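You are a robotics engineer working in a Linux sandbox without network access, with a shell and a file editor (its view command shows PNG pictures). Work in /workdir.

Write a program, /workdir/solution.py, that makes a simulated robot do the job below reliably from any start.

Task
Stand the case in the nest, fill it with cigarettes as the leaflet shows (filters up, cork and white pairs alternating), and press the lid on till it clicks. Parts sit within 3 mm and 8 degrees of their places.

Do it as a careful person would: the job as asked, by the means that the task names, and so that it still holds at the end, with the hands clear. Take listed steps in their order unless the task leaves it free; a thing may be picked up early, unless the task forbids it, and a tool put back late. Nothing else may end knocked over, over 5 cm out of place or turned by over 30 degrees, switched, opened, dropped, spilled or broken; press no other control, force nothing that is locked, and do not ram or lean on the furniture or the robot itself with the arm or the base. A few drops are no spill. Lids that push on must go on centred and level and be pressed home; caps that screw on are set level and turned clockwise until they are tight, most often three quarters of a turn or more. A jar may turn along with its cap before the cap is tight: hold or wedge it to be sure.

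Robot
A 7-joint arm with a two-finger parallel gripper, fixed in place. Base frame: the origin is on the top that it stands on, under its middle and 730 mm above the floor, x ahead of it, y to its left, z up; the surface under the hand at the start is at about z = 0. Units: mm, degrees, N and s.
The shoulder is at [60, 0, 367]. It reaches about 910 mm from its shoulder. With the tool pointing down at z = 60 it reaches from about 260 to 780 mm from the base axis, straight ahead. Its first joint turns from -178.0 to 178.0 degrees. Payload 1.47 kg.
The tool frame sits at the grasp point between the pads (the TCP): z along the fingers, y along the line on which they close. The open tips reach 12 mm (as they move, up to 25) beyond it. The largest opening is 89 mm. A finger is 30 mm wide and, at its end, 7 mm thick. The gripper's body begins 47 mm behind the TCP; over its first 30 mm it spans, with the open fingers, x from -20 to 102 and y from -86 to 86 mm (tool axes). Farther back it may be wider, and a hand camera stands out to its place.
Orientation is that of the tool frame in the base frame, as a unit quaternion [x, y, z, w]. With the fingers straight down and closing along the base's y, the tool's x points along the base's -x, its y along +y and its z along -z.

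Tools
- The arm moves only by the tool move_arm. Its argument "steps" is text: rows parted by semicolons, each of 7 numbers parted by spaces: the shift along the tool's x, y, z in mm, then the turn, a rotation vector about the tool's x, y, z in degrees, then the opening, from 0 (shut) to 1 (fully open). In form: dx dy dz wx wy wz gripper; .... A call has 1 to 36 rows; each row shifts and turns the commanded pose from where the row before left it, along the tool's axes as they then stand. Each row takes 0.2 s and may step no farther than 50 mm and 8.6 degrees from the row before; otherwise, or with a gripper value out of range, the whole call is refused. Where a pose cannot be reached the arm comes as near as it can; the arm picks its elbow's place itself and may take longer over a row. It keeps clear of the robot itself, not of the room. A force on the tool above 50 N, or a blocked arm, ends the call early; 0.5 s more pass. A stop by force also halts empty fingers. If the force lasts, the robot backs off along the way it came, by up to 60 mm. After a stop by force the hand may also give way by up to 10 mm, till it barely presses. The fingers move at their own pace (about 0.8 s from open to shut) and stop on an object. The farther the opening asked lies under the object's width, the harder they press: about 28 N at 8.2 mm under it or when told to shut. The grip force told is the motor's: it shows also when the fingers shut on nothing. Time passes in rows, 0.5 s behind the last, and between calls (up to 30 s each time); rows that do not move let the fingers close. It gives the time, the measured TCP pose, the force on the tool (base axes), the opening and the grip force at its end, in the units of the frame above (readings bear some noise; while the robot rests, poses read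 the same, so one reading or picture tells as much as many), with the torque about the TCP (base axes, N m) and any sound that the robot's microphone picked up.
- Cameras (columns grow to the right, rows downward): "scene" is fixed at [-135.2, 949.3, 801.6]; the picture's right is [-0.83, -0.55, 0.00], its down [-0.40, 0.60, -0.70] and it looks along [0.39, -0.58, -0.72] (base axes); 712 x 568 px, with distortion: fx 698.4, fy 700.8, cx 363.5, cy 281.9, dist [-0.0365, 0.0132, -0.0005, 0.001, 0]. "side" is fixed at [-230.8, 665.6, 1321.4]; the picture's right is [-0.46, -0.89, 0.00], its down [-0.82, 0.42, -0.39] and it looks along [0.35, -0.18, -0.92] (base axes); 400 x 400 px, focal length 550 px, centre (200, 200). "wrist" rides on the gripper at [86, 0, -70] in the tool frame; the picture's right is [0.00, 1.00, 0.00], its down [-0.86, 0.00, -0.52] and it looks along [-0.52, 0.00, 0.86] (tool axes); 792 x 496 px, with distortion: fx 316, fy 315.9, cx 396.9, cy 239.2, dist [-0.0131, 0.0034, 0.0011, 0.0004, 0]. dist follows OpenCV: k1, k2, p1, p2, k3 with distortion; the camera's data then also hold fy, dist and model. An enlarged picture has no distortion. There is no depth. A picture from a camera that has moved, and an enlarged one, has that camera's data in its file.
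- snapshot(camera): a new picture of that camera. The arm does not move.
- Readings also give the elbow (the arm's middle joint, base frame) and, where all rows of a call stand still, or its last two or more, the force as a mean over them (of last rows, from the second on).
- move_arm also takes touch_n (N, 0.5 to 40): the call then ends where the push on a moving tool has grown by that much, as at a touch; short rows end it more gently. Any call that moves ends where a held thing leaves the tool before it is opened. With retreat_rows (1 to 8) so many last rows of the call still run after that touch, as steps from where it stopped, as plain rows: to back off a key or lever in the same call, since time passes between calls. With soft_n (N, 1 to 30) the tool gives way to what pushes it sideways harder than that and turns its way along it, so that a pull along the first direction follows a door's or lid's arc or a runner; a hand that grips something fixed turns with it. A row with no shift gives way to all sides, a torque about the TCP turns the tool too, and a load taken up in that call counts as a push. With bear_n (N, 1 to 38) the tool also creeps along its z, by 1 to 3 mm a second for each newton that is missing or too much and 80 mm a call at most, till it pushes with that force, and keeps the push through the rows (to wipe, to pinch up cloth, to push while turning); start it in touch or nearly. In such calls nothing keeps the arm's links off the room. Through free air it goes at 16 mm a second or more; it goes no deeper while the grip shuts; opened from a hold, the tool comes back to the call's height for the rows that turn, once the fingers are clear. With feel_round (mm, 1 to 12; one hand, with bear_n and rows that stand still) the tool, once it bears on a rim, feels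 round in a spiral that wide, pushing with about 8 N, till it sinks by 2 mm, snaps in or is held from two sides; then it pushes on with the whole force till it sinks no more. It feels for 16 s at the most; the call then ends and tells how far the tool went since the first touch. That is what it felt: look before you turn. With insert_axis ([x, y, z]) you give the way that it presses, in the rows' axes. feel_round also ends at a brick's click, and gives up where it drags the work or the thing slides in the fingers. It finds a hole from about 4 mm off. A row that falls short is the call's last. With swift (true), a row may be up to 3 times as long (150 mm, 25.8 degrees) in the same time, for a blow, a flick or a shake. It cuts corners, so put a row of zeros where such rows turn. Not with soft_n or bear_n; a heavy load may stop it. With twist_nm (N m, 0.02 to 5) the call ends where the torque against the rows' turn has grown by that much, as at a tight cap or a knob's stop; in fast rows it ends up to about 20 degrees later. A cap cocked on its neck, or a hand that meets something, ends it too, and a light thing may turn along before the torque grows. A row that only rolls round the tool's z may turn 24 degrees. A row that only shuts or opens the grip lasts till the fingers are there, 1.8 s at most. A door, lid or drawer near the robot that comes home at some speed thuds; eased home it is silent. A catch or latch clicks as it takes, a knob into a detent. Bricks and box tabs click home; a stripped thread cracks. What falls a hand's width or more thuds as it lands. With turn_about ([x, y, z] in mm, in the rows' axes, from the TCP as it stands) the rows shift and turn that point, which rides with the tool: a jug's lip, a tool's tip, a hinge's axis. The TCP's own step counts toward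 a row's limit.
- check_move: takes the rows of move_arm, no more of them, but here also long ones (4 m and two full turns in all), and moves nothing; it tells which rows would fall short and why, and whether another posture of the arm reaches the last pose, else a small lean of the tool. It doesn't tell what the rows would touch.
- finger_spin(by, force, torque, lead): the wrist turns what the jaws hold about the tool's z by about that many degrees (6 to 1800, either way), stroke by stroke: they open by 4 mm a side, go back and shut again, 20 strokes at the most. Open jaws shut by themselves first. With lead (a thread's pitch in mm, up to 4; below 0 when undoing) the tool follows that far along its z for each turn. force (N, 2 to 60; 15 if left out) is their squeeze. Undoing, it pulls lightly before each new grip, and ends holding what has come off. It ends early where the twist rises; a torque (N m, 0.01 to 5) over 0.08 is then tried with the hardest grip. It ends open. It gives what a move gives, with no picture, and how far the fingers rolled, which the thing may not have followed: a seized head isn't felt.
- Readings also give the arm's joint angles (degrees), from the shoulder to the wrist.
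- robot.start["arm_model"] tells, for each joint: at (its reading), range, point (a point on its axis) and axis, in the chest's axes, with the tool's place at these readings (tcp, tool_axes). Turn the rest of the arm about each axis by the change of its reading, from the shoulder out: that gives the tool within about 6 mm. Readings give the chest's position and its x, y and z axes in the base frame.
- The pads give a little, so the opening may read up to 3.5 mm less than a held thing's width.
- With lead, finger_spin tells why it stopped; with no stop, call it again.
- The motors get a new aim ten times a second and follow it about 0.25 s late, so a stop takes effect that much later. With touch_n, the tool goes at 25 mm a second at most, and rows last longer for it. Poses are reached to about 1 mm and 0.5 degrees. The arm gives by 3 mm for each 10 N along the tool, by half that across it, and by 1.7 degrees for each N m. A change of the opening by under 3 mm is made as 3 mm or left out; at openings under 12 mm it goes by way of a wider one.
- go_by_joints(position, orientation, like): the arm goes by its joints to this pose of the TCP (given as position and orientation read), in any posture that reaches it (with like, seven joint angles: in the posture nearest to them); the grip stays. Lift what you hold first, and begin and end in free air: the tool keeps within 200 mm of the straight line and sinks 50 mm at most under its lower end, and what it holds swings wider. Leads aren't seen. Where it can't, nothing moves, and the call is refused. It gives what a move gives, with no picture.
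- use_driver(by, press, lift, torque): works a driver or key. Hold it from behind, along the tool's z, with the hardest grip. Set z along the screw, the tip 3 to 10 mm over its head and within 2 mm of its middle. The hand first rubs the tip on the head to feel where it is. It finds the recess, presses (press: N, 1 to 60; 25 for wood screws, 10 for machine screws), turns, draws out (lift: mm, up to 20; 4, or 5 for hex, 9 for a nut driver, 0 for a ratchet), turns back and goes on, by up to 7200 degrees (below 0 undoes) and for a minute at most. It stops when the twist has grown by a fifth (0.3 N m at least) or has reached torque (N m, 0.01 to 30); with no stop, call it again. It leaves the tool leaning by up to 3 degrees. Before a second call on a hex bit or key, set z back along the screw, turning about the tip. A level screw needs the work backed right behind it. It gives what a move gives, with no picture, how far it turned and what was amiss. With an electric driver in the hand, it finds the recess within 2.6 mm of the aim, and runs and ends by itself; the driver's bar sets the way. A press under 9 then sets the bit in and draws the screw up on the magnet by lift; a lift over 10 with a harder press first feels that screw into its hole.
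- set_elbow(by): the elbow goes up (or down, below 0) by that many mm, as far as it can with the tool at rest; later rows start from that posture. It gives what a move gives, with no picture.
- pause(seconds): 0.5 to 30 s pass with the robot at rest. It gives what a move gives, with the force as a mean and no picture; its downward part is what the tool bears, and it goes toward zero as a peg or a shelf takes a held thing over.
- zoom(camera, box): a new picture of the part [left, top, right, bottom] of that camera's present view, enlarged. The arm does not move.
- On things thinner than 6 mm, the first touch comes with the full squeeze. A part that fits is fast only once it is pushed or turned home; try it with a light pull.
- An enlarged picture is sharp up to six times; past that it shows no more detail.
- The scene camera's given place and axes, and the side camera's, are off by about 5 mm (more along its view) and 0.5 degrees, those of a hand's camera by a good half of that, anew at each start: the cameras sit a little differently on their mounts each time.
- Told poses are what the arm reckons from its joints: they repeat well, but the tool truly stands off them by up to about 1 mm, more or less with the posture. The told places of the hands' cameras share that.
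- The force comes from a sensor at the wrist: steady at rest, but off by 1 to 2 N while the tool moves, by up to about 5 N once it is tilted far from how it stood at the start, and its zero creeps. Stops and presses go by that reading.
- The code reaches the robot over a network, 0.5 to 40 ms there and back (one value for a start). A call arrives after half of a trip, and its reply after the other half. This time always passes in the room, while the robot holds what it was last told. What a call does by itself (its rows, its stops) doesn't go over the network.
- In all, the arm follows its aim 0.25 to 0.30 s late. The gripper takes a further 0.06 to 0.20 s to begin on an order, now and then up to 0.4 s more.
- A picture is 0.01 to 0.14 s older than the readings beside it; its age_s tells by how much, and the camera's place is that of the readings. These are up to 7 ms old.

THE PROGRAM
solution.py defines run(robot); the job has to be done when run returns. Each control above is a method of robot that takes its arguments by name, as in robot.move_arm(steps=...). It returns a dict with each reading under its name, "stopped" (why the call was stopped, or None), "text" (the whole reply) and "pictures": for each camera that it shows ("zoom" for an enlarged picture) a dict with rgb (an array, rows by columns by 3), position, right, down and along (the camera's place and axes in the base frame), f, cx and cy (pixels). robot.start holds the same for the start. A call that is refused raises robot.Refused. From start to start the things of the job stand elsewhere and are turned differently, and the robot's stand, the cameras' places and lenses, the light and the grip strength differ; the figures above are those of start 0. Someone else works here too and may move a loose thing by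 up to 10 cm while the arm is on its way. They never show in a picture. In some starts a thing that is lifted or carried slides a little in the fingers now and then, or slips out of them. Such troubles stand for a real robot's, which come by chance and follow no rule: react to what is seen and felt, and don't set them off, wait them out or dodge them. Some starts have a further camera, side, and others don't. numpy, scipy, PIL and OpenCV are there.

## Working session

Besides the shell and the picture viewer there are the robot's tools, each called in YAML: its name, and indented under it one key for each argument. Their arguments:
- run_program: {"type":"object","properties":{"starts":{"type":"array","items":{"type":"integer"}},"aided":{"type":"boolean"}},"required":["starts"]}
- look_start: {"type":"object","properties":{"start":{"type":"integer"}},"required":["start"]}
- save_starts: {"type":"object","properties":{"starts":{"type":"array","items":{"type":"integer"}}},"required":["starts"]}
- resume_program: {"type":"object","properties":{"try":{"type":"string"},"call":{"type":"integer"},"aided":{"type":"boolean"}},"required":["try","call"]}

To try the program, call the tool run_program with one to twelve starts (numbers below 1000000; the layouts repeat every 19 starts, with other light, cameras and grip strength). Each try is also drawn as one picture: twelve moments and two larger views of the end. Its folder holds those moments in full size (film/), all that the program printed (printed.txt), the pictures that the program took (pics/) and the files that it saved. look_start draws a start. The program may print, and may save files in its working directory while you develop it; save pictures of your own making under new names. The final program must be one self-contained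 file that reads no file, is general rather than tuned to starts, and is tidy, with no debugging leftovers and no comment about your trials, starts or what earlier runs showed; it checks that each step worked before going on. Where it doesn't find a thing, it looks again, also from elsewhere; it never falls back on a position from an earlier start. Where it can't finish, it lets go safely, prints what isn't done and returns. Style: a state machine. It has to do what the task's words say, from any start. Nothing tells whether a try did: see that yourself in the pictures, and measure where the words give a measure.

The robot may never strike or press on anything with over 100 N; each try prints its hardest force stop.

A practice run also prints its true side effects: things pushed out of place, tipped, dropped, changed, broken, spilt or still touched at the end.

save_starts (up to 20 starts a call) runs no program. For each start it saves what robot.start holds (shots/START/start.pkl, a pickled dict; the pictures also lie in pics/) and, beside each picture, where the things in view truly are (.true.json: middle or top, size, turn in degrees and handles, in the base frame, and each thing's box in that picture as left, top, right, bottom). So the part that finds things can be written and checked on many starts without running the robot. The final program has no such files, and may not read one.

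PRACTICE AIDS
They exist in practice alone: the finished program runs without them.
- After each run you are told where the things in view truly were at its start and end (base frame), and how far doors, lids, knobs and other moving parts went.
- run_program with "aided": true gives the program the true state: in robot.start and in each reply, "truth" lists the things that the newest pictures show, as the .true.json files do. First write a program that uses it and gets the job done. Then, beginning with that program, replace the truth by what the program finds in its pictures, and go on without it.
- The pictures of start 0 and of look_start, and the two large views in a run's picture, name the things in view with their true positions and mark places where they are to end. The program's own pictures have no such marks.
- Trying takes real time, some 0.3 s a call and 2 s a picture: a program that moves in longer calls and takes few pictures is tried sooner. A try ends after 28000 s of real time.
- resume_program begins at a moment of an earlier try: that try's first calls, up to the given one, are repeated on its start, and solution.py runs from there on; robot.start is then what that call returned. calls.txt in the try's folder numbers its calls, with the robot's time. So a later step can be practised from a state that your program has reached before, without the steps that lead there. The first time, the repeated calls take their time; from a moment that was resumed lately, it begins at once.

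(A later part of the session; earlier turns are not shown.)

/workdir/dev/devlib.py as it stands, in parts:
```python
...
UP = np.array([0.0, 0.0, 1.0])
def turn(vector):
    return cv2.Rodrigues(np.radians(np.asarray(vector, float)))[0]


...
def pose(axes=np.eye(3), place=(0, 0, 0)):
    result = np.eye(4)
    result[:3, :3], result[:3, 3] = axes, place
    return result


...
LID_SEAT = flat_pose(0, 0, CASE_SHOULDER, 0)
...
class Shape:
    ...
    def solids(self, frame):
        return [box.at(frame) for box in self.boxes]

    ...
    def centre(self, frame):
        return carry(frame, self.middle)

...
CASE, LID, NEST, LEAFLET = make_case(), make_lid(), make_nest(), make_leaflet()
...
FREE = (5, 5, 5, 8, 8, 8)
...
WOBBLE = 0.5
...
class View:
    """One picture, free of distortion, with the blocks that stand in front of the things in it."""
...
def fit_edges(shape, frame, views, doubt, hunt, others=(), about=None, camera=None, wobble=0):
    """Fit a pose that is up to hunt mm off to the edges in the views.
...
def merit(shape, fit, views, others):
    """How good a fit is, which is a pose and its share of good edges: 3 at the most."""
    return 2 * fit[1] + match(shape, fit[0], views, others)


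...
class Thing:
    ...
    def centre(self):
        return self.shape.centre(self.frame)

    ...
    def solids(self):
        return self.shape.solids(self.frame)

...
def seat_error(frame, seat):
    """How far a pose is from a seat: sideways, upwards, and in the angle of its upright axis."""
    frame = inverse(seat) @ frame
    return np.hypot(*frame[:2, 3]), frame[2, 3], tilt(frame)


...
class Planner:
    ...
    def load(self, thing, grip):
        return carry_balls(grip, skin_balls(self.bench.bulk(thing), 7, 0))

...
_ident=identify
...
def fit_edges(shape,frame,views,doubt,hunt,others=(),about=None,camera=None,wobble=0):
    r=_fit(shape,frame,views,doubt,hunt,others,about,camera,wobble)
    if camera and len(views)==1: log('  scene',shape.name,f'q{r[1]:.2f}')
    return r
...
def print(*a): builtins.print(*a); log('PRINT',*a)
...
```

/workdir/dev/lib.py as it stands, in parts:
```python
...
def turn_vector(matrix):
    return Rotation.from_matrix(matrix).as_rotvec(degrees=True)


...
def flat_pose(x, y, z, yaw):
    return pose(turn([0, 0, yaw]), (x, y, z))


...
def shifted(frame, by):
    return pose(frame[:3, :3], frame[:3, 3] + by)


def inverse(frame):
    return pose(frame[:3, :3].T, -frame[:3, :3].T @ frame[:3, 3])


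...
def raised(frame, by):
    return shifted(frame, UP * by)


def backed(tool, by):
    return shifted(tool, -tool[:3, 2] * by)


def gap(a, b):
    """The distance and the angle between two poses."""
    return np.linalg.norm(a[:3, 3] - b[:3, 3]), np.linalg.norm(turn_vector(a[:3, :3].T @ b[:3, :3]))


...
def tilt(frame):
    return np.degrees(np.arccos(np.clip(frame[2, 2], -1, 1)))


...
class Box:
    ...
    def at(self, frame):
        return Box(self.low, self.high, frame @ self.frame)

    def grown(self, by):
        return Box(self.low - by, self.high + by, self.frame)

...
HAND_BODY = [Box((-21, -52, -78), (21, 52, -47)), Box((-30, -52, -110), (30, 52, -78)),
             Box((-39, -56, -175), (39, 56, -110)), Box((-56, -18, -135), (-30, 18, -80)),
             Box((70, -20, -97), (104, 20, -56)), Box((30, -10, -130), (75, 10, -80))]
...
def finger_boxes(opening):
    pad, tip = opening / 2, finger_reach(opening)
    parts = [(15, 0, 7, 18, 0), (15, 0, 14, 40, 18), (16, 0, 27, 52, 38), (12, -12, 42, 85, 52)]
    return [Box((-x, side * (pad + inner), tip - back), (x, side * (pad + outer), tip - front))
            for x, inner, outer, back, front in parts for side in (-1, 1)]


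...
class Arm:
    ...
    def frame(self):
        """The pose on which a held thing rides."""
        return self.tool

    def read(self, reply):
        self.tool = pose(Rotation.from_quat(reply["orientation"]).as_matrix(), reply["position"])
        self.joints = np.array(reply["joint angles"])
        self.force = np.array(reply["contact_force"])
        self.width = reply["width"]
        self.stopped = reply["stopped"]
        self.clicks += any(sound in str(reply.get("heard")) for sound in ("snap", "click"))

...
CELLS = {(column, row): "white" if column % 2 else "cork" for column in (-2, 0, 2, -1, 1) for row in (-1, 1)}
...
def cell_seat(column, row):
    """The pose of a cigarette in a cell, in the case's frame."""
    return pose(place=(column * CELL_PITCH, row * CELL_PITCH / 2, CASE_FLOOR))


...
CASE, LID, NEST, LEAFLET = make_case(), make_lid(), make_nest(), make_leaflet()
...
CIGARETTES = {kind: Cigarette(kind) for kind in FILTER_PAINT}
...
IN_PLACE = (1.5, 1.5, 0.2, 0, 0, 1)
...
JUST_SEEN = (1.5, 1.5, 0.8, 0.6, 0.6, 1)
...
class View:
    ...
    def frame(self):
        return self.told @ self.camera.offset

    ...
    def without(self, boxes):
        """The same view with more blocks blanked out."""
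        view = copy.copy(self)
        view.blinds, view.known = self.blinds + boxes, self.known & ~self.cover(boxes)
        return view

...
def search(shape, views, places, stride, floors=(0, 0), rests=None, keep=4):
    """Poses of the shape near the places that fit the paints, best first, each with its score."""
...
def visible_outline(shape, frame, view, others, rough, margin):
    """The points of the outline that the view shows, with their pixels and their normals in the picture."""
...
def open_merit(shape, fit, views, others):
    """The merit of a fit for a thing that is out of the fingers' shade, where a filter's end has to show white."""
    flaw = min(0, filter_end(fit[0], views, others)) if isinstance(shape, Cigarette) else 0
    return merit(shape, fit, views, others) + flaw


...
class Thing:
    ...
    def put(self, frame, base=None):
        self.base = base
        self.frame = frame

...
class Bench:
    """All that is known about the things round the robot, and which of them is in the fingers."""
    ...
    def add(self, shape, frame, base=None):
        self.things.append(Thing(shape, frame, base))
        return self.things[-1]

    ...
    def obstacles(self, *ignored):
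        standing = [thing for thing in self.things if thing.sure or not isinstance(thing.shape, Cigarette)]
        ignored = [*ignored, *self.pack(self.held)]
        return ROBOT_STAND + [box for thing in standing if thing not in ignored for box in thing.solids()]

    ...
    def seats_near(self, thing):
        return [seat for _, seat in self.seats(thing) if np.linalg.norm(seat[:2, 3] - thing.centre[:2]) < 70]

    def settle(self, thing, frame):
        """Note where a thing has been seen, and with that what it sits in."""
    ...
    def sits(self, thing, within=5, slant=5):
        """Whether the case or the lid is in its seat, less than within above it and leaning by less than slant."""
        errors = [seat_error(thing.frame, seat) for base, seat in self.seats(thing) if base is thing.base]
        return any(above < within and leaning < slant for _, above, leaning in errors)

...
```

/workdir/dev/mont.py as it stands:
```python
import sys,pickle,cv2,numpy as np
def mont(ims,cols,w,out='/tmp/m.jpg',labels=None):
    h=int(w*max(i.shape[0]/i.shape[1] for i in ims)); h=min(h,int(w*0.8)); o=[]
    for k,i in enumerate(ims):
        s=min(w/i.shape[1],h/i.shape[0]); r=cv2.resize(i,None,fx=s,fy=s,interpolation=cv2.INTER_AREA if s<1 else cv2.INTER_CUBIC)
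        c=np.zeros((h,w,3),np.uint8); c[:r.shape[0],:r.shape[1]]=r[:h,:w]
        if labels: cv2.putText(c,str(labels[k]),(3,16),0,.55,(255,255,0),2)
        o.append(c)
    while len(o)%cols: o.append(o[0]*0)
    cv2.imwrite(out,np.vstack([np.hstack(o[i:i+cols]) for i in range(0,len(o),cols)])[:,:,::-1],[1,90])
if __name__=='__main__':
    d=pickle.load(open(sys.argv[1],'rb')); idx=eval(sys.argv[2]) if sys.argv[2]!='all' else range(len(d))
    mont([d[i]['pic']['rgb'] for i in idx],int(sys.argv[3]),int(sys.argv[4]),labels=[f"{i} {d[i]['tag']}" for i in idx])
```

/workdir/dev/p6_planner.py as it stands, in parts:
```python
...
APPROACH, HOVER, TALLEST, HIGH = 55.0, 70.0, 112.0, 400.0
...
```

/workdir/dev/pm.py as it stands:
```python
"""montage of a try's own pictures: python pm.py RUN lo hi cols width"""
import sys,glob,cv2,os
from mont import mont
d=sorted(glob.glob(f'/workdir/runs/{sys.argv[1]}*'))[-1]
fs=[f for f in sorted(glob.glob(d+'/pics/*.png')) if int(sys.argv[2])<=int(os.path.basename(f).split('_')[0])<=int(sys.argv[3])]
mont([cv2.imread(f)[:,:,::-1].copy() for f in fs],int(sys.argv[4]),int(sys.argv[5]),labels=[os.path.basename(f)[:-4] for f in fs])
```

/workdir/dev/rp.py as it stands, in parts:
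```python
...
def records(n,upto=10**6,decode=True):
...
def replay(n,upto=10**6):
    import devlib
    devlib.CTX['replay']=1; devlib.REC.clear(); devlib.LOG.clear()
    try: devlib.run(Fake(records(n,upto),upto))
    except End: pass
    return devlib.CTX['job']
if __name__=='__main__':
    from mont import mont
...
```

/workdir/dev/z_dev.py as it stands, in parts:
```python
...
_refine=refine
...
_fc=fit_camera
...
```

```bash
cd /workdir/dev && cat > t_lid.py <<'E'
import json,glob,cv2,numpy as np,pickle,os
import rp,devlib
from devlib import *
if os.path.exists('/tmp/j4750.pkl'): cams,nest,case=pickle.load(open('/tmp/j4750.pkl','rb'))
else:
    job=rp.replay('030_start4750',100)
    cams,nest,case=job.eyes.cameras,job.bench.nest.frame,job.bench.case.frame
    pickle.dump((cams,nest,case),open('/tmp/j4750.pkl','wb'))
def V(n,cam='wrist'):
    f=glob.glob(f'/workdir/runs/029_start4750/pics/{n}_*.png')[0]
    p=json.load(open(f[:-3]+'json')); p['rgb']=cv2.imread(f)[:,:,::-1].copy(); return View(p,cams[cam])
if __name__=='__main__':
    print(case, CASE.centre(case))
    views=[V(408),V(410)]; seat=case@LID_SEAT; others=NEST.solids(nest)+CASE.solids(case)
    rnd=np.random.default_rng(0)
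    for k in range(6):
        g=seat@pose(turn(rnd.normal(0,1.5,3)*(k>0)),rnd.normal(0,1.5,3)*(k>0)+UP*3)
        f,q=devlib._ident(LID,g,views,others,lambda f:True,[seat])
        print(LID.centre(f),f'{q:.2f} {merit(LID,(f,q),views,others):.2f}',np.round(seat_error(f,seat),1))
    f,q=fit_edges(LID,seat,views,FREE,5,others,wobble=WOBBLE); print('from seat',LID.centre(f),q,merit(LID,(f,q),views,others),seat_error(f,seat))
E
python t_lid.py; grep -n "lid" ../runs/030_start4750/log.txt | tail -12 | cut -c1-200; grep -n "class Packet" -A45 p3_shapes.py
```

```text
calls 101 cpu 61 mem 292
[[ -0.9   0.4   0.  263.3]
 [ -0.4  -0.9  -0.  479.9]
 [ -0.    0.    1.   14.2]
 [  0.    0.    0.    1. ]] [263.3 479.9  50.2]
[264.3 480.3 100.6] 0.93 2.84 [1.2 2.4 0.2]
[264.3 480.3 100.6] 0.93 2.84 [1.2 2.4 0.1]
[264.3 480.3 100.6] 0.93 2.84 [1.2 2.4 0.1]
[264.3 480.3 100.6] 0.93 2.84 [1.2 2.4 0.1]
[264.3 480.3 100.6] 0.93 2.83 [1.2 2.4 0.2]
[264.3 480.3 100.6] 0.93 2.83 [1.2 2.4 0.2]
from seat [264.4 480.3 100.7] 0.8811881188118812 2.734052712878245 (np.float64(1.1534545263365406), np.float64(2.4850271952643226), np.float64(0.12283911304499319))
142:[271] choose lid 36 w72/88 skew 0 lean 0/0 head 5/86 to [ 91.8 423.9  18.1] 0.2s
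144:[275] confirm lid [380.   93.7  19. ] tilt 89.9 moved [-0.3  0.3 -0.4] 0.3deg q0.97 m1.03 err [ 0.  -0.3  1. ] tilt 90
148:[286] identify lid [333.3 226.7  40.9] tilt 92.0 moved [ 4.1 -7.7 23.3] 135.8deg q0.57 m-0.99 err [-37.7 126.7  17.9] tilt 78
149:[291] suggest lid [370.  97.  21.] 2.4s err [-0.8 -3.1 -2.2] tilt 78
150:[295] identify lid [372.4  99.6  25.3] tilt 83.3 moved [2.2 2.7 4.5] 3.0deg q0.84 m1.02 err [ 1.4 -0.4  2.3] tilt 78
151:[295] choose lid 2 w72/88 skew 0 lean 16/68 head 7/-64 to [264.3 478.7  75. ] 0.6s
152:[297] confirm lid [371.9  99.8  25.5] tilt 81.5 moved [-0.4  0.2  0.2] 1.9deg q0.85 m1.04 err [ 0.9 -0.2  2.5] tilt 78
156:[305]   held(2) lid [261.9 480.8 179.9] tilt 3.6 moved [-1.5  1.6  1.2] 3.7deg q0.75 m0.92 err [-0.1 -0.2 -0.1] tilt 4
159:[309]   held(2) lid [262.9 478.2 151.2] tilt 0.3 moved [-0.3 -0.2  0. ] 0.6deg q0.82 m0.92 err [-0.1 -0.8  0.2] tilt 0
161:[312] lowered lid [263.5 478.5  75.7] [-0.7  1.   1.3]
163:[320] identify lid [263.8 479.9 100.6] tilt 0.3 moved [0.3 1.5 0.9] 0.4deg q0.92 m0.94 err [-0.2 -0.1  1.6] tilt 0
166:[331] identify lid [263.9 480.8  99.3] tilt 0.6 moved [ 0.1  0.9 -1.3] 0.9deg q0.82 m0.97 err [-0.1  0.8  1.3] tilt 0
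112:class Packet(Shape):
113-    """The case or its lid. The frame is in the middle of the lower end, with x along the width."""
114-
115-    rests = [np.eye(4), pose(turn([90, 0, 0])), pose(turn([0, 90, 0])), pose(turn([180, 0, 0]))]
116-    floors = (0, BOARD_TOP + 1)
117-    telltale = ("navy or gold", 35, 55)
118-    squeeze = 9
119-
120-    @functools.cached_property
121-    def grasps(self):
122-        """The ways to take it by two opposite faces of its blue part."""
123-        body, grasps = self.boxes[0], []
124-        variants = [*itertools.product((11, 17, 25, 32), (0, -9, 9), (16, 8), (0,)),
125-                    *itertools.product((17, 24), (0,), (20,), (-14, -7, 7, 14))]
126-        for axis, side, angle in itertools.product(range(3), (-1, 1), np.arange(0, 360, 7.5)):
127-            across, width = np.eye(3)[axis] * side, np.ptp(self.corners[:, axis])
128-            ahead = turn(across * angle) @ np.eye(3)[axis - 1]
129-            axes = np.c_[np.cross(across, ahead), across, ahead]
130-            surface = body.middle - ahead * (body.half / np.maximum(np.abs(ahead), 1e-6)).min()
131-            for depth, aside, play, skew in variants:
132-                tips = surface + ahead * depth + axes[:, 0] * aside
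133-                tips[axis] = self.middle[axis]
134-                worth = (2, 0, -6)[axis] - abs(depth - 25) / 4 - abs(aside) / 3 - (play < 16) * 4 - abs(skew)
135-                grasps.append(Grasp(axes, tips, width, worth, play, skew))
136-        return grasps
137-
138-
139-class Cigarette(Shape):
140-    """Its frame is at the lit end, with z towards the filter."""
141-
142-    rests = [pose(turn([90, 0, 0]))]
143-    twins = [flat_pose(0, 0, 0, angle) for angle in range(0, 360, 15)]
144-    squeeze = 3
145-
146-    def __init__(self, kind):
147-        super().__init__(kind + " cigarette", [(block(7, 7, 0, CIGARETTE_LENGTH), None)], 50)
148-        self.kind = kind
149-
150-    @functools.cached_property
151-    def grasps(self):
152-        """The ways to take it: from an end, near an end with a corner of the fingers, or across."""
153-        ways = [(pitch, UP * (CIGARETTE_LENGTH - 18), 0, 16) for pitch in (0, 10, 20, 30, 45, -15, -30)]
154-        for pitch, beyond, play in itertools.product((35, 45, 55, 65, -45, -55), (3, 1.7), (16, 8)):
155-            tips = np.sign(pitch) * (level(0) * beyond - 15 * hand_axes(0, pitch)[:, 0]) + UP * (CIGARETTE_LENGTH - 14)
156-            ways.append((pitch, tips, 2 * beyond - 14 - (play < 16) * 4, play))
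157-        for height, pitch, play in itertools.product((55, 70, 85, 96, 104), (90, -90), (16, 8)):
```

```bash
cd /workdir/dev && cat > t_lid2.py <<'E'
from t_lid import *
def tool_of(v):
    return v.told@inverse(mount)
p=json.load(open('/workdir/runs/029_start4750/pics/000_wrist.json'))
R=rp.records('030_start4750',0); st=R[0][2]
tool0=pose(Rotation.from_quat(st['orientation']).as_matrix(),st['position']); mount=inverse(tool0)@View(st['pictures']['wrist'],cams['wrist']).told
cig=[b for c,k in CELLS.items() for b in CIGARETTES[k].solids(case@cell_seat(*c))]
others=NEST.solids(nest)+cig
for c0 in (case,case@pose(turn([0,0,180]))):
  c=c0
  for n in (394,398):
    v=V(n); t=tool_of(v); v.blinds=[b.at(t) for b in finger_boxes(70)+HAND_BODY[:1]]
    lidf=raised(c@LID_SEAT,80 if n==394 else 54)
    v=v.without([b.grown(1.5) for b in LID.solids(lidf)])
    print(n,t[:3,3],180-tilt(t),len(visible_outline(CASE,c,v,others,False,0)[0]))
    f,q=devlib._refine(CASE,c,[v],IN_PLACE,2.5,others); print(CASE.centre(f),f'{q:.2f}',open_merit(CASE,(f,q),[v],others),np.round(gap(f,c0),1)); c=f
print(sorted(os.path.basename(f)[:-4] for f in glob.glob('/workdir/runs/029_start4750/pics/3[3-6]*.png')))
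E
python t_lid2.py; grep -n "target" ../runs/030_start4750/log.txt | tail -8 | cut -c1-200; sed -n 348,372p ../runs/029_start4750/calls.txt | tr '\n' ';'
```

```text
394 [272.7 460.7 186.6] 67.02945290188134 226
[264.8 478.1  49.5] 0.71 2.041382199019729 [2.4 0.2]
398 [274.  460.1 160. ] 67.78134840986601 209
[264.7 478.   49.4] 0.90 2.6562765270462774 [2.5 0.1]
394 [272.7 460.7 186.6] 67.02945290188134 226
[264.8 478.1  49.5] 0.71 2.0413821990197887 [2.4 0.2]
398 [274.  460.1 160. ] 67.78134840986601 209
[264.7 478.   49.4] 0.90 2.656276527046239 [2.5 0.1]
['333_zoom', '335_zoom', '342_zoom', '343_zoom', '347_zoom', '348_zoom', '353_zoom', '355_zoom', '357_zoom', '359_zoom', '363_zoom', '366_zoom']
110:[219]   target case [264.1 479.1  51. ] tilt 0.0 moved [ 0.  -0.2 -0. ] 0.1deg q0.92 m0.83 err [0.1 0.1 1. ] tilt 0
118:[234]   target case [264.4 479.2  51.1] tilt 0.0 moved [0.3 0.2 0. ] 0.1deg q0.74 m0.73 err [-0.6  0.2  1.1] tilt 0
121:[238]   target case [264.5 479.2  51.2] tilt 0.0 moved [ 0.1 -0.   0.1] 0.1deg q0.84 m0.84 err [-0.5  0.2  1.2] tilt 0
129:[253]   target case [263.9 478.9  51.2] tilt 0.0 moved [-0.6 -0.3 -0. ] 0.2deg q0.71 m0.71 err [-0.1 -0.1  1.2] tilt 0
132:[257]   target case [263.8 479.1  51.2] tilt 0.0 moved [-0.1  0.2  0. ] 0.2deg q0.88 m0.71 err [-0.2  0.1  1.2] tilt 0
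137:[267]   target case [264.3 478.7  51. ] tilt 0.0 moved [ 0.4 -0.4 -0.2] 0.2deg q0.93 m0.63 err [ 0.3 -0.3  1. ] tilt 0
154:[304]   target case [263.6 477.9  49.6] tilt 0.0 moved [-0.6 -0.8 -1.4] 1.8deg q0.52 m0.52 err [-0.4 -1.1 -0.4] tilt 0
157:[308]   target case [263.8 477.6  49.5] tilt 0.0 moved [ 0.1 -0.3 -0.1] 0.7deg q0.85 m0.91 err [-0.2 -1.4 -0.5] tilt 0
348 556.9 s move_arm;349 557.6 s move_arm;350 559.4 s move_arm;351 560.7 s move_arm;352 566.9 s move_arm;353 567.7 s move_arm;354 567.7 s zoom;355 568.0 s zoom;356 569.4 s move_arm;357 571.2 s move_arm;358 571.2 s zoom;359 571.6 s zoom;360 573.0 s move_arm;361 577.0 s move_arm;362 578.2 s move_arm;363 579.3 s move_arm;364 580.4 s move_arm;365 581.8 s go_by_joints;366 586.1 s move_arm;367 586.1 s zoom;368 589.5 s move_arm;369 589.5 s zoom;370 594.0 s move_arm;371 594.0 s zoom;372 597.1 s move_arm;
```

```bash
cd /workdir/dev && cat > t_lid3.py <<'E'
from t_lid import *
R=rp.records('030_start4750',0); st=R[0][2]
tool0=pose(Rotation.from_quat(st['orientation']).as_matrix(),st['position']); mount=inverse(tool0)@View(st['pictures']['wrist'],cams['wrist']).told
def W(n,w=88):
    v=V(n); t=v.told@inverse(mount); v.blinds=[b.at(t) for b in finger_boxes(w)+HAND_BODY[:1]]; return v
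b=Bench(); b.leaflet=b.add(LEAFLET,flat_pose(534,347,0,0)@pose(place=(900,0,0))); b.nest=b.add(NEST,nest); b.case=b.add(CASE,case,b.nest)
b.cigarettes=[b.add(CIGARETTES[k],case@cell_seat(*c),b.case) for c,k in CELLS.items()]
b.lid=b.add(LID,raised(case@LID_SEAT,1)); b.lid.sure=False
views=[W(408),W(410)]; rnd=np.random.default_rng(1)
for k in range(8):
    b.case.frame=shifted(case,np.array([1.4,-1.9,-0.8])+(k>0)*rnd.normal(0,1,3)*(1,1,.3)); b.lid.put(raised(b.case.frame@LID_SEAT,rnd.uniform(0,4))); b.lid.sure=False
    others=b.obstacles(b.lid)
    f,q=devlib._ident(LID,b.lid.frame,views,others,functools.partial(b.admits,b.lid),b.seats_near(b.lid))
    b.settle(b.lid,f)
    print(LID.centre(f),f'{q:.2f} {merit(LID,(f,q),views,others):.2f}',np.round(seat_error(f,b.case.frame@LID_SEAT),1),b.sits(b.lid,9.5,8))
f,q=devlib._refine(LID,f,[W(412)],JUST_SEEN,4,others); print(LID.centre(f),q,tilt(f))
E
python t_lid3.py; python pm.py 029_start4750 333 363 4 360
```

```text
[264.3 480.3 100.6] 0.94 2.85 [2.4 3.2 0.2] True
[264.3 480.3 100.6] 0.94 2.85 [2.3 3.3 0.2] True
[264.3 480.3 100.6] 0.94 2.84 [2.2 3.2 0.1] True
[264.3 480.3 100.6] 0.94 2.85 [2.6 3.3 0.1] True
[264.3 480.3 100.6] 0.93 2.84 [2.7 3.4 0.2] True
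[264.3 480.3 100.6] 0.93 2.84 [2.7 2.8 0.1] True
[264.3 480.3 100.6] 0.93 2.84 [4.9 3.2 0.2] True
[264.3 480.3 100.6] 0.93 2.84 [2.3 2.5 0.2] True
[263.8 480.6 100.8] 0.9688488544435931 0.18303524588738374
```

View /tmp/m.jpg

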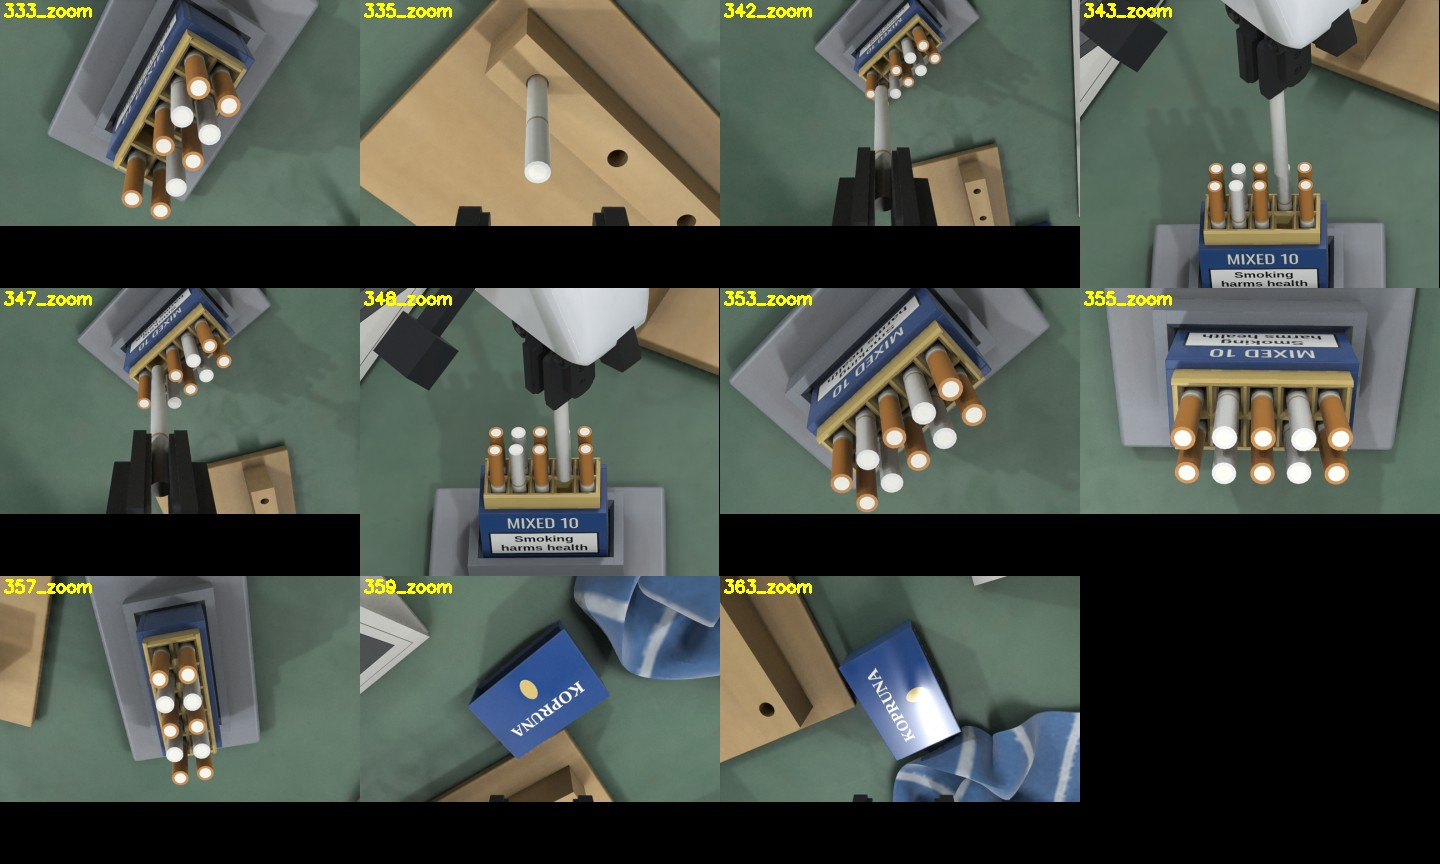

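```bash
cd /workdir/dev && cat > t_lid4.py <<'E'
exec(open('t_lid3.py').read().split('views=[W(408)')[0])
rnd=np.random.default_rng(2); off0=cams['wrist'].offset.copy()
for k in range(14):
    cams['wrist'].offset=off0@pose(turn(rnd.normal(0,.05,3)),rnd.normal(0,.2,3))
    b.case.frame=case@pose(turn([0,0,180*(k%2)])); out=[]
    for n,h in ((355,None),(394,80),(398,54)):
        v=W(n,70); b.held=None
        if h:
            b.lid.put(raised(b.case.frame@LID_SEAT,h)@pose(turn(rnd.normal(0,1.5,3)),rnd.normal(0,1.5,3))); b.held=b.lid
            v=v.without([x.grown(1.5) for x in b.lid.solids()])
        others=[x for t in b.things if t not in (b.case,b.lid) for x in t.solids()]
        f,q=devlib._refine(CASE,b.case.frame,[v],IN_PLACE,2.5,others)
        if q>.45: b.case.frame=f
        out.append(f'{CASE.centre(f)} {q:.2f}')
    print(*out,np.round(seat_error(pose(place=(264.3,480.3,76.6)),b.case.frame@LID_SEAT),1))
E
python t_lid4.py
```

```text
[264.6 478.3  50.4] 0.88 [265.1 478.7  49.7] 0.77 [265.  478.5  49.7] 0.89 [1.9 2.9 0. ]
[264.9 478.8  50.5] 0.87 [265.  477.7  49.8] 0.71 [264.8 478.   49.5] 0.86 [2.4 3.1 0. ]
[265.1 478.7  50.3] 0.86 [264.5 478.8  49.4] 0.76 [264.4 478.6  49.5] 0.88 [1.7 3.1 0. ]
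[265.2 479.2  50.5] 0.85 [264.9 477.2  49.8] 0.63 [264.7 477.6  49.4] 0.82 [2.7 3.2 0. ]
[264.9 478.7  50.2] 0.88 [265.  478.1  49.7] 0.75 [264.8 478.4  49.3] 0.88 [2.  3.3 0. ]
[264.6 479.   50.4] 0.91 [265.2 477.7  49.6] 0.67 [265.  478.   49.2] 0.85 [2.5 3.4 0. ]
[264.5 479.1  50.6] 0.90 [265.5 477.2  49.7] 0.63 [265.  477.9  49.2] 0.85 [2.5 3.4 0. ]
[264.8 478.8  50.8] 0.87 [265.3 477.6  50. ] 0.62 [265.  478.1  49.5] 0.85 [2.3 3.1 0. ]
[265.5 478.8  50.4] 0.82 [264.3 478.2  49.6] 0.72 [264.2 478.1  49.5] 0.90 [2.2 3.1 0. ]
[264.6 478.7  50.5] 0.88 [265.2 477.8  49.8] 0.68 [265.  478.1  49.5] 0.81 [2.3 3.1 0. ]
[264.7 478.9  50.3] 0.89 [265.  477.9  49.7] 0.72 [264.5 478.6  49.2] 0.86 [1.7 3.4 0. ]
[264.6 478.8  50.3] 0.89 [265.2 477.8  49.6] 0.74 [265.  478.   49.4] 0.89 [2.5 3.2 0. ]
[265.4 478.3  50.3] 0.85 [264.7 478.4  50. ] 0.77 [264.6 478.2  50. ] 0.88 [2.1 2.6 0. ]
[265.  479.   50.3] 0.86 [265.  477.6  49.5] 0.73 [264.7 478.   49.2] 0.87 [2.3 3.4 0. ]
```

```bash
cd /workdir/dev && cat > t_lid5.py <<'E'
exec(open('t_lid3.py').read().split('views=[W(408)')[0])
T=lambda n:V(n).told@inverse(mount)
g=backed(T(412),-APPROACH); t=T(419)
print(g[:3,3],t[:3,3],t[:3,3]-g[:3,3],turn_vector(t[:3,:3]@g[:3,:3].T),180-tilt(g))
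lid=pose(case[:3,:3],(263.8,480.6,76.8)); print('believed seat',raised(t@inverse(g)@lid,-80)[:3,3])
for n in (408,410):
    v=V(n); print(n,v.frame[:3,3],T(n)[:3,3])
E
python t_lid5.py; grep -n "def viewpoints" -A22 p6_planner.py; python pm.py 029_start4750 394 399 2 700
```

```text
[264.5 480.2 117.8] [267.2 475.6 195.9] [ 2.7 -4.7 78.1] [-0.4  0.1  0.6] 0.18469747905601253
believed seat [266.4 475.6  74.9]
408 [333.7 498.6 300.8] [247.2 470.  222.4]
410 [232.9 539.2 300. ] [275.9 458.5 222.1]
219:    def viewpoints(self, target, distance, turns, pitch=0):
220-        """For each turn away from straight out: tool poses from which the hand's camera sees the target."""
221-        azimuth = bearing(target - self.kinematics.shoulder)
222-        aside = CAMERA_MOUNT[0, 3] - 0.34 * (distance - CAMERA_MOUNT[2, 3])
223-        for angle in turns:
224-            upright = hand_axes(azimuth + angle, pitch)
225-            leaning = [turn(level(azimuth - 90) * lean) @ upright for lean in (0, 15, 30, 45, -20)]
226-            tools = [pose(axes, target - axes @ (aside, 0, distance)) for axes in leaning]
227-            yield [tool for tool in tools if not any(box.hides(carry(tool, CAMERA_MOUNT[:3, 3]), target[None])[0]
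228-                                                     for box in self.bench.screens())]
229-
230-    def straighten(self):
231-        """The elbow drifts aside as the tool moves. Set it right by the joints, where the empty hand has room."""
232-        arm, boxes = self.arm, self.bench.obstacles()
233-        plain = self.posture_at(arm.aim, boxes)
234-        if self.bench.held or (plain is not None and abs(plain[2] - arm.joints[2]) < 35):
235-            return
236-        balls = hand_balls(arm.opening)
237-        least = min(8, room([arm.aim], balls, boxes) - 0.5)
238-        for lift in (line(arm.aim, raised(arm.aim, rise)) for rise in (0, 70, 150)):
239-            joints, plain = self.posture_along(lift, arm.joints, boxes), self.posture_at(lift[-1], boxes)
240-            if joints is None or plain is None or room(lift, balls, boxes) < least:
241-                continue
```

View /tmp/m.jpg

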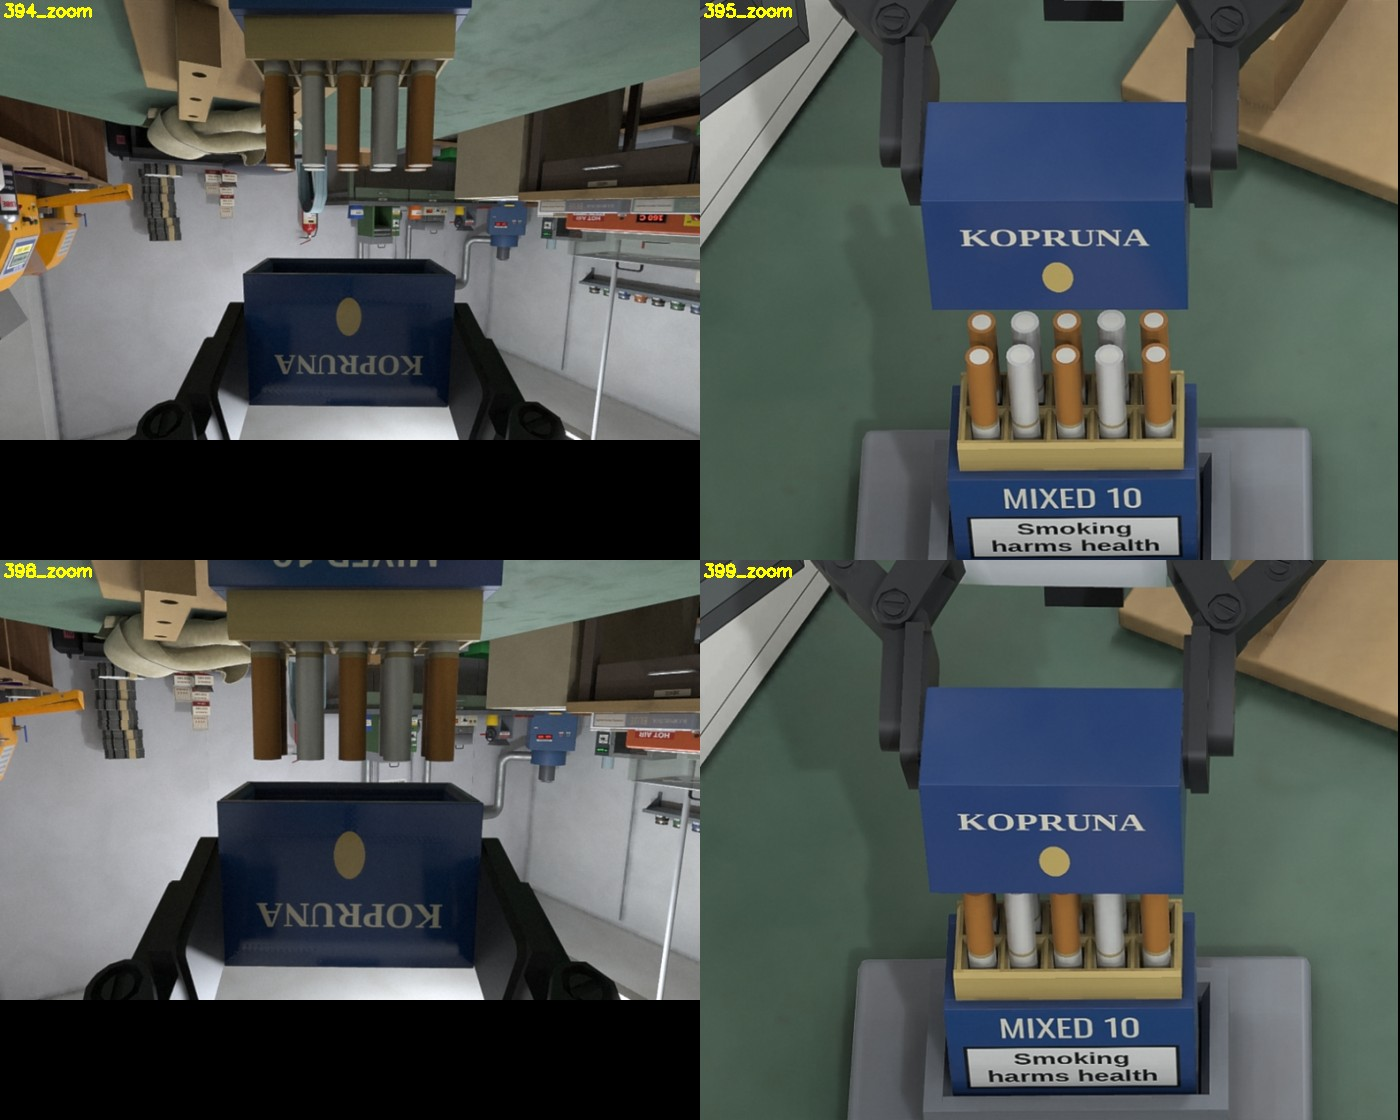

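```bash
cd /workdir/dev && grep -n "calib\|cam " ../runs/030_start4750/log.txt | cut -c1-160; ls ../runs/029_start4750/pics | grep png | head -24 | tr '\n' ' '; grep -n "^def fit_camera" -A26 p4_vision.py; grep -n "^def fit_edges" -A62 p4_vision.py; sed -n 487,512p p4_vision.py
```

```text
5:[28] calib nest [263.7 479.3  17.9] tilt 0.0 moved [0. 0. 0.] 0.0deg q1.00 m0.96 err [-0.3 -0.7 -0.1] tilt 0
6:[28]   cam [-2.1 -0.  -9.7] [-1.  1.  1.]
000_scene.png 000_side.png 000_wrist.png 004_wrist.png 006_wrist.png 008_wrist.png 009_scene.png 012_wrist.png 014_wrist.png 017_wrist.png 019_wrist.png 022_zoom.png 024_zoom.png 029_zoom.png 032_zoom.png 034_zoom.png 035_zoom.png 038_wrist.png 041_wrist.png 044_wrist.png 046_wrist.png 051_zoom.png 054_zoom.png 056_zoom.png 520:def fit_camera(shape, place, views):
521-    """Fit a thing on the table and the offset of the views' camera together. Gives the pose and its share."""
522-    camera, fits = views[0].camera, []
523-    for depth in (0, -6, 6):
524-        camera.offset = pose(place=(0, 0, depth))
525-        frame = search(shape, views, [place], 6, keep=1)[0][0]
526-        for hunt in (8, 4):
527-            frame, share = fit_edges(shape, frame, views, ON_THE_TABLE, hunt, camera=camera, wobble=WOBBLE / 2)
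528-        fits.append((frame, share, camera.offset))
529-    frame, share, camera.offset = max(fits, key=lambda fit: fit[1])
530-    return frame, share
531-
532-
533-def identify(shape, guess, views, others, admits, seats=()):
534-    """The pose of a case, lid or nest near the guess that fits close views best, with its share of good edges.
535-
536-    admits tells whether a pose is possible at all."""
537-    doubt = FREE if isinstance(shape, Packet) else ON_THE_TABLE
538-    starts = [guess, *seats]
539-    for frame, _ in search(shape, views, [shape.centre(guess)[:2]], 7, shape.floors, keep=3):
540-        rest = max(shape.rests, key=lambda rest: abs(rest[2, :3] @ frame[2, :3]) + 0.1 * rest[2, 2] * frame[2, 2])
541-        flat = pose(turn_onto(frame[:3, :3] @ rest[2, :3] * np.sign(rest[2, :3] @ frame[2, :3]), UP) @ frame[:3, :3])
542-        flats = [shape.resting(flat, *shape.centre(frame)[:2], 0, floor) for floor in set(shape.floors)]
543-        starts.append(frame)
544-        starts += [polish(shape, start, judge_of(shape, views), (3, 3, 0, 0, 0, 3), rounds=5)[0] for start in flats]
545-    starts = [fit_edges(shape, start, views, doubt, 5, others, wobble=WOBBLE)[0] for start in starts]
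546-    fits = [fit_edges(shape, start, views, doubt, 2, others, wobble=WOBBLE) for start in starts]
437:def fit_edges(shape, frame, views, doubt, hunt, others=(), about=None, camera=None, wobble=0):
438-    """Fit a pose that is up to hunt mm off to the edges in the views.
439-
440-    doubt holds for shifts and turns of the frame about, by default upright at the shape's middle. With a camera,
441-    its offset is fitted too. Each view may be off by about wobble mm. Gives the pose and the share of the outline
442-    that lies on edges; that tends to a half where hardly any of the outline shows."""
443-    about = pose(place=shape.centre(frame)) if about is None else about
444-    prior, mount = inverse(about) @ frame, camera and camera.offset
445-    doubt = np.r_[doubt, camera.doubt if camera else FIXED, np.full(3 * len(views), wobble)].astype(float)
446-    moved = np.zeros(len(doubt))
447-
448-    def frames(step):
449-        common = nudged(about, step[:6]) @ prior
450-        return [shifted(common, shift) for shift in step[12:].reshape(-1, 3)]
451-
452-    def errors(step):
453-        offsets = [nudged(mount, step[6:12]) if view.camera is camera else view.camera.offset for view in views]
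454-        return np.concatenate([edge_errors(*seen) for seen in zip(frames(step), views, matches, offsets)])
455-
456-    rounds = (1, 0.8 + hunt / 4), (0.6, 0.8 + hunt / 6), (0.3, 0.8 + hunt / 12), (0, 0.8), (0, 0.55), (0, 0.45)
457-    for share, reach in rounds:
458-        matches = [match_edges(shape, guess, view, hunt * share, reach, others)
459-                   for guess, view in zip(frames(moved), views)]
460-        moved = least_squares(errors, doubt, reach * 0.45 + hunt * share * np.array([1, 0.2, 0]), moved)
461-        if camera:
462-            camera.offset = nudged(mount, moved[6:12])
463-    good, tried = (np.abs(errors(moved)) < 0.35).sum(), sum(count for *_, count in matches)
464-    return nudged(about, moved[:6]) @ prior, (good + max(0, 20 - tried) / 2) / max(20, tried)
465-
466-
467-def filter_end(frame, views, others):
468-    """From -1 to 1: whether the end of a cigarette's filter is white, as it has to be; 0 if no view shows it."""
469-    spots = carry(frame, [UP * CIGARETTE_LENGTH + level(angle) * 1.2 for angle in range(0, 360, 45)])
470-    rays = [view.frame[:3, 3] - spots[0] for view in views]
471-    evidence = [view.sample("paper", view.project(spots)).mean() for view, ray in zip(views, rays)
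472-                if ray @ frame[:3, 2] > 0.35 * np.linalg.norm(ray) and view.shows(spots, blinds=others).all()]
473-    return max(evidence, default=0)
474-
475-
476-def merit(shape, fit, views, others):
477-    """How good a fit is, which is a pose and its share of good edges: 3 at the most."""
478-    return 2 * fit[1] + match(shape, fit[0], views, others)
479-
480-
481-def open_merit(shape, fit, views, others):
482-    """The merit of a fit for a thing that is out of the fingers' shade, where a filter's end has to show white."""
483-    flaw = min(0, filter_end(fit[0], views, others)) if isinstance(shape, Cigarette) else 0
484-    return merit(shape, fit, views, others) + flaw
485-
486-
487-def refine(shape, frame, views, doubt, hunt, others, about=None, wobble=0):
488-    """Fit a pose to the edges: as it is, as the paints would have it, and from where edges beckon.
489-
490-    Gives the best fit and its share of good edges, which is cut the more, the farther the fit lies beyond the doubt."""
491-    def fit_from(start, reach):
492-        fitted, share = fit_edges(shape, start, views, doubt, reach, others, about, wobble=wobble)
493-        move = inverse(about) @ fitted @ inverse(frame) @ about
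494-        surprise = np.r_[move[:3, 3], turn_vector(move[:3, :3])] / np.maximum(doubt, 1)
495-        return fitted, share - 0.06 * np.log1p(surprise @ surprise)
496-
497-    about = pose(place=shape.centre(frame)) if about is None else about
498-    painted = polish(shape, frame, judge_of(shape, views), 2 * np.array(doubt), about=about, count=160)[0]
499-    fits = [fit_from(start, hunt) for start in (frame, painted)]
def refine(shape, frame, views, doubt, hunt, others, about=None, wobble=0):
    """Fit a pose to the edges: as it is, as the paints would have it, and from where edges beckon.

    Gives the best fit and its share of good edges, which is cut the more, the farther the fit lies beyond the doubt."""
    def fit_from(start, reach):
        fitted, share = fit_edges(shape, start, views, doubt, reach, others, about, wobble=wobble)
        move = inverse(about) @ fitted @ inverse(frame) @ about
        surprise = np.r_[move[:3, 3], turn_vector(move[:3, :3])] / np.maximum(doubt, 1)
        return fitted, share - 0.06 * np.log1p(surprise @ surprise)

    about = pose(place=shape.centre(frame)) if about is None else about
    painted = polish(shape, frame, judge_of(shape, views), 2 * np.array(doubt), about=about, count=160)[0]
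    fits = [fit_from(start, hunt) for start in (frame, painted)]
    fits += [fit_from(start, hunt / 4) for start in edge_starts(shape, frame, views, doubt, others, about)]
    return max(fits, key=lambda fit: merit(shape, fit, views, others))


def edge_starts(shape, frame, views, doubt, others, about, count=3):
    """A few poses round frame, unlike each other, whose outlines run along edges."""
    random, judge = np.random.default_rng(0), edge_judge(shape, frame, views, others)
    steps = random.normal(size=(3000, 6)) * doubt * random.uniform(0.8, 2.5, (3000, 1))
    for size in (0.25, 0.1):
        best = steps[np.argsort(-judge(varied(frame, about, steps)))[:40]]
        steps = np.repeat(best, 25, axis=0) + random.normal(size=(1000, 6)) * doubt * size
    frames = varied(frame, about, steps)
    corners = shape.corners @ frames[:, :3, :3].transpose(0, 2, 1) + frames[:, None, :3, 3]
```

```bash
cd /workdir/dev && cat > t_lid6.py <<'E'
exec(open('t_lid3.py').read().split('views=[W(408)')[0])
views=[W(n) for n in (22,24,29,32,34)]
nest2,q=devlib._fc(NEST,nest[:2,3],views); print(NEST.centre(nest2),q,cams['wrist'].offset[:3,3],turn_vector(cams['wrist'].offset[:3,:3])*10)
rnd=np.random.default_rng(2)
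for k in range(14):
    b.case.frame=shifted(case@pose(turn([0,0,180*(k%2)])),rnd.normal(0,.7,3)+(1,0,.5)); out=[]
    for n,h in ((355,None),(394,80),(398,54)):
        v=W(n,70); b.held=None
        if h:
            b.lid.put(raised(b.case.frame@LID_SEAT,h)@pose(turn(rnd.normal(0,1.5,3)),rnd.normal(0,1.5,3))); b.held=b.lid
            v=v.without([x.grown(1.5) for x in b.lid.solids()])
        others=[x for t in b.things if t not in (b.case,b.lid) for x in t.solids()]
        f,q=devlib._refine(CASE,b.case.frame,[v],IN_PLACE,2.5,others)
        if q>.45: b.case.frame=f
        out.append(f'{CASE.centre(f)} {q:.2f}')
    print(*out,np.round(seat_error(pose(place=(264.3,480.3,76.6)),b.case.frame@LID_SEAT),1))
E
python t_lid6.py; grep -h "identify lid" ../runs/02[4-8]*/log.txt | awk '{print}' | grep " 9[6-9]\.\| 10[0-9]\." | wc -l
```

```text
98Traceback (most recent call last):
  File "/workdir/dev/t_lid6.py", line 2, in <module>
    views=[W(n) for n in (22,24,29,32,34)]
           ~^^^
  File "<string>", line 5, in W
  File "/workdir/dev/t_lid.py", line 10, in V
    f=glob.glob(f'/workdir/runs/029_start4750/pics/{n}_*.png')[0]
      ~~~~~~~~~~~~~~~~~~~~~~~~~~~~~~~~~~~~~~~~~~~~~~~~~~~~~~~~^^^
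IndexError: list index out of range
```

```bash
cd /workdir/dev && sed -i 's/{n}_\*/{n:03d}_*/' t_lid.py && python t_lid6.py
```

```text
[263.6 479.6  17.9] 0.9990384615384615 [-1.8 -0.5 -9.5] [-2.3  0.   2.2]
[264.9 478.7  50.5] 0.95 [264.8 477.8  49.7] 0.64 [264.5 478.2  49.2] 0.84 [2.1 3.4 0. ]
[264.9 478.7  50.3] 0.90 [264.8 477.9  49.6] 0.69 [264.6 478.1  49.3] 0.83 [2.2 3.3 0. ]
[264.7 479.   51.6] 0.93 [265.4 476.   50.6] 0.44 [265.1 475.4  49.9] 0.65 [5.  2.7 0. ]
[264.7 478.9  51.2] 0.95 [264.6 477.9  49.6] 0.56 [264.4 478.3  49.2] 0.84 [2.  3.4 0. ]
[264.8 478.8  50.6] 0.95 [265.  477.5  49.8] 0.62 [264.6 478.1  49.3] 0.82 [2.2 3.3 0. ]
[264.7 479.   51.5] 0.90 [264.8 477.3  49.9] 0.50 [264.5 478.3  49.2] 0.84 [2.  3.4 0. ]
[264.8 478.8  50.9] 0.95 [265.1 477.2  50. ] 0.55 [264.6 478.1  49.3] 0.85 [2.2 3.3 0. ]
[264.8 478.8  50.9] 0.88 [265.1 477.1  50. ] 0.55 [264.6 478.1  49.3] 0.84 [2.2 3.3 0. ]
[264.8 478.8  50.6] 0.90 [264.9 477.5  49.8] 0.63 [264.7 478.1  49.3] 0.81 [2.2 3.3 0. ]
[264.8 478.9  50.9] 0.87 [265.1 477.2  50. ] 0.56 [264.6 478.1  49.3] 0.84 [2.2 3.3 0. ]
[264.8 478.8  50.7] 0.87 [265.  477.5  49.8] 0.64 [264.7 478.   49.3] 0.84 [2.3 3.3 0. ]
[264.8 478.9  51. ] 0.94 [265.2 477.   50.1] 0.54 [264.7 478.   49.3] 0.78 [2.3 3.3 0. ]
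[264.9 478.7  50.3] 0.95 [264.9 477.7  49.7] 0.66 [264.6 478.2  49.2] 0.82 [2.1 3.4 0. ]
[264.8 478.7  50.5] 0.88 [264.9 477.5  49.8] 0.64 [264.6 478.2  49.3] 0.86 [2.1 3.3 0. ]
```

```bash
cd /workdir/dev && cat sn.py | head -30; grep -n "^def levelled" -A8 p*.py; grep -n "CASE_SEAT\|LID_SEAT" p3_shapes.py; grep -h "  target case" ../runs/02[678]*/log.txt | python -c "
import sys,re,numpy as np
E=[]
for l in sys.stdin:
    m=re.search(r'err \[(.*?)\]',l); q=float(re.search(r' q([-\d.]+)',l).group(1))
    if m and q>.45: E.append(np.array(m.group(1).split(),float))
E=np.array(E); E=E[np.abs(E).max(1)<10]; print(len(E),E.mean(0),E.std(0),np.percentile(np.hypot(E[:,0],E[:,1]),[50,90,99,100]),np.percentile(E[:,2],[0,1,10,50,90,99,100]))"
```

```text
"""load saved fits: snaps(run) -> list of (call, tag, args), truth(run,call)"""
import pickle,functools,cv2,numpy as np
from rp import folder,records
import lib
from lib import *
np.set_printoptions(linewidth=200,precision=1,suppress=True)
SH={s.name:s for s in (CASE,LID,NEST,*STANDS.values(),*CIGARETTES.values())}
@functools.lru_cache(2)
def recs(run): return records(run,decode=False)
def unpack(x,run,cams):
    if isinstance(x,list): return [unpack(y,run,cams) for y in x]
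    if isinstance(x,tuple) and x and isinstance(x[0],str):
        if x[0]=='box': return Box(*x[1:])
        if x[0]=='shape': return SH[x[1]]
        p=dict(list(recs(run)[x[1]][2]['pictures'].values())[0]); p['rgb']=cv2.imdecode(p['rgb'],1)
        c=cams.setdefault(x[2],Camera()); c.offset,c.table=x[3],x[4]
        v=View(p,c,unpack(x[5],run,cams)); v.index,v.name=x[1],x[2]; return v
    return x
def snaps(run,want=lambda call,tag,name:True):
    with open(folder(run)+'/snaps.pkl','rb') as f:
        while True:
            try: call,tag,a=pickle.load(f)
            except EOFError: return
            if want(call,tag,a[0][1]): yield call,tag,unpack(a,run,{})
def truth(run,call,shape):
    key={'case':'cigarette case','lid':'case lid','nest':'packing nest'}.get(shape.name,shape.name.replace(' stand',' tip stand').replace(' cig','-tipped cig'))
    for _,_,r in recs(run)[call::-1]:
        T=r.get('truth')
        if T is not None:
            c=[t for t in (T['things'] if isinstance(T,dict) else T) if t['name']==key and 'centre' in t]
p1_geometry.py:53:def levelled(frame, height):
p1_geometry.py-54-    """The pose stood upright, about the point that lies at that height on its z axis."""
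p1_geometry.py-55-    return flat_pose(*carry(frame, UP * height) - UP * height, bearing(frame[:3, 0]))
p1_geometry.py-56-
p1_geometry.py-57-
p1_geometry.py-58-def shifted(frame, by):
p1_geometry.py-59-    return pose(frame[:3, :3], frame[:3, 3] + by)
p1_geometry.py-60-
p1_geometry.py-61-
10:CASE_SEAT = flat_pose(0, 0, NEST_FLOOR, 0)
11:LID_SEAT = flat_pose(0, 0, CASE_SHOULDER, 0)
569 [0.30949033 0.11230228 0.75483304] [0.76375351 0.77117887 0.67775242] [0.92195445 1.65529454 2.63876331 4.80832611] [-1.1 -0.7 -0.1  0.7  1.5  2.9  3.1]
```

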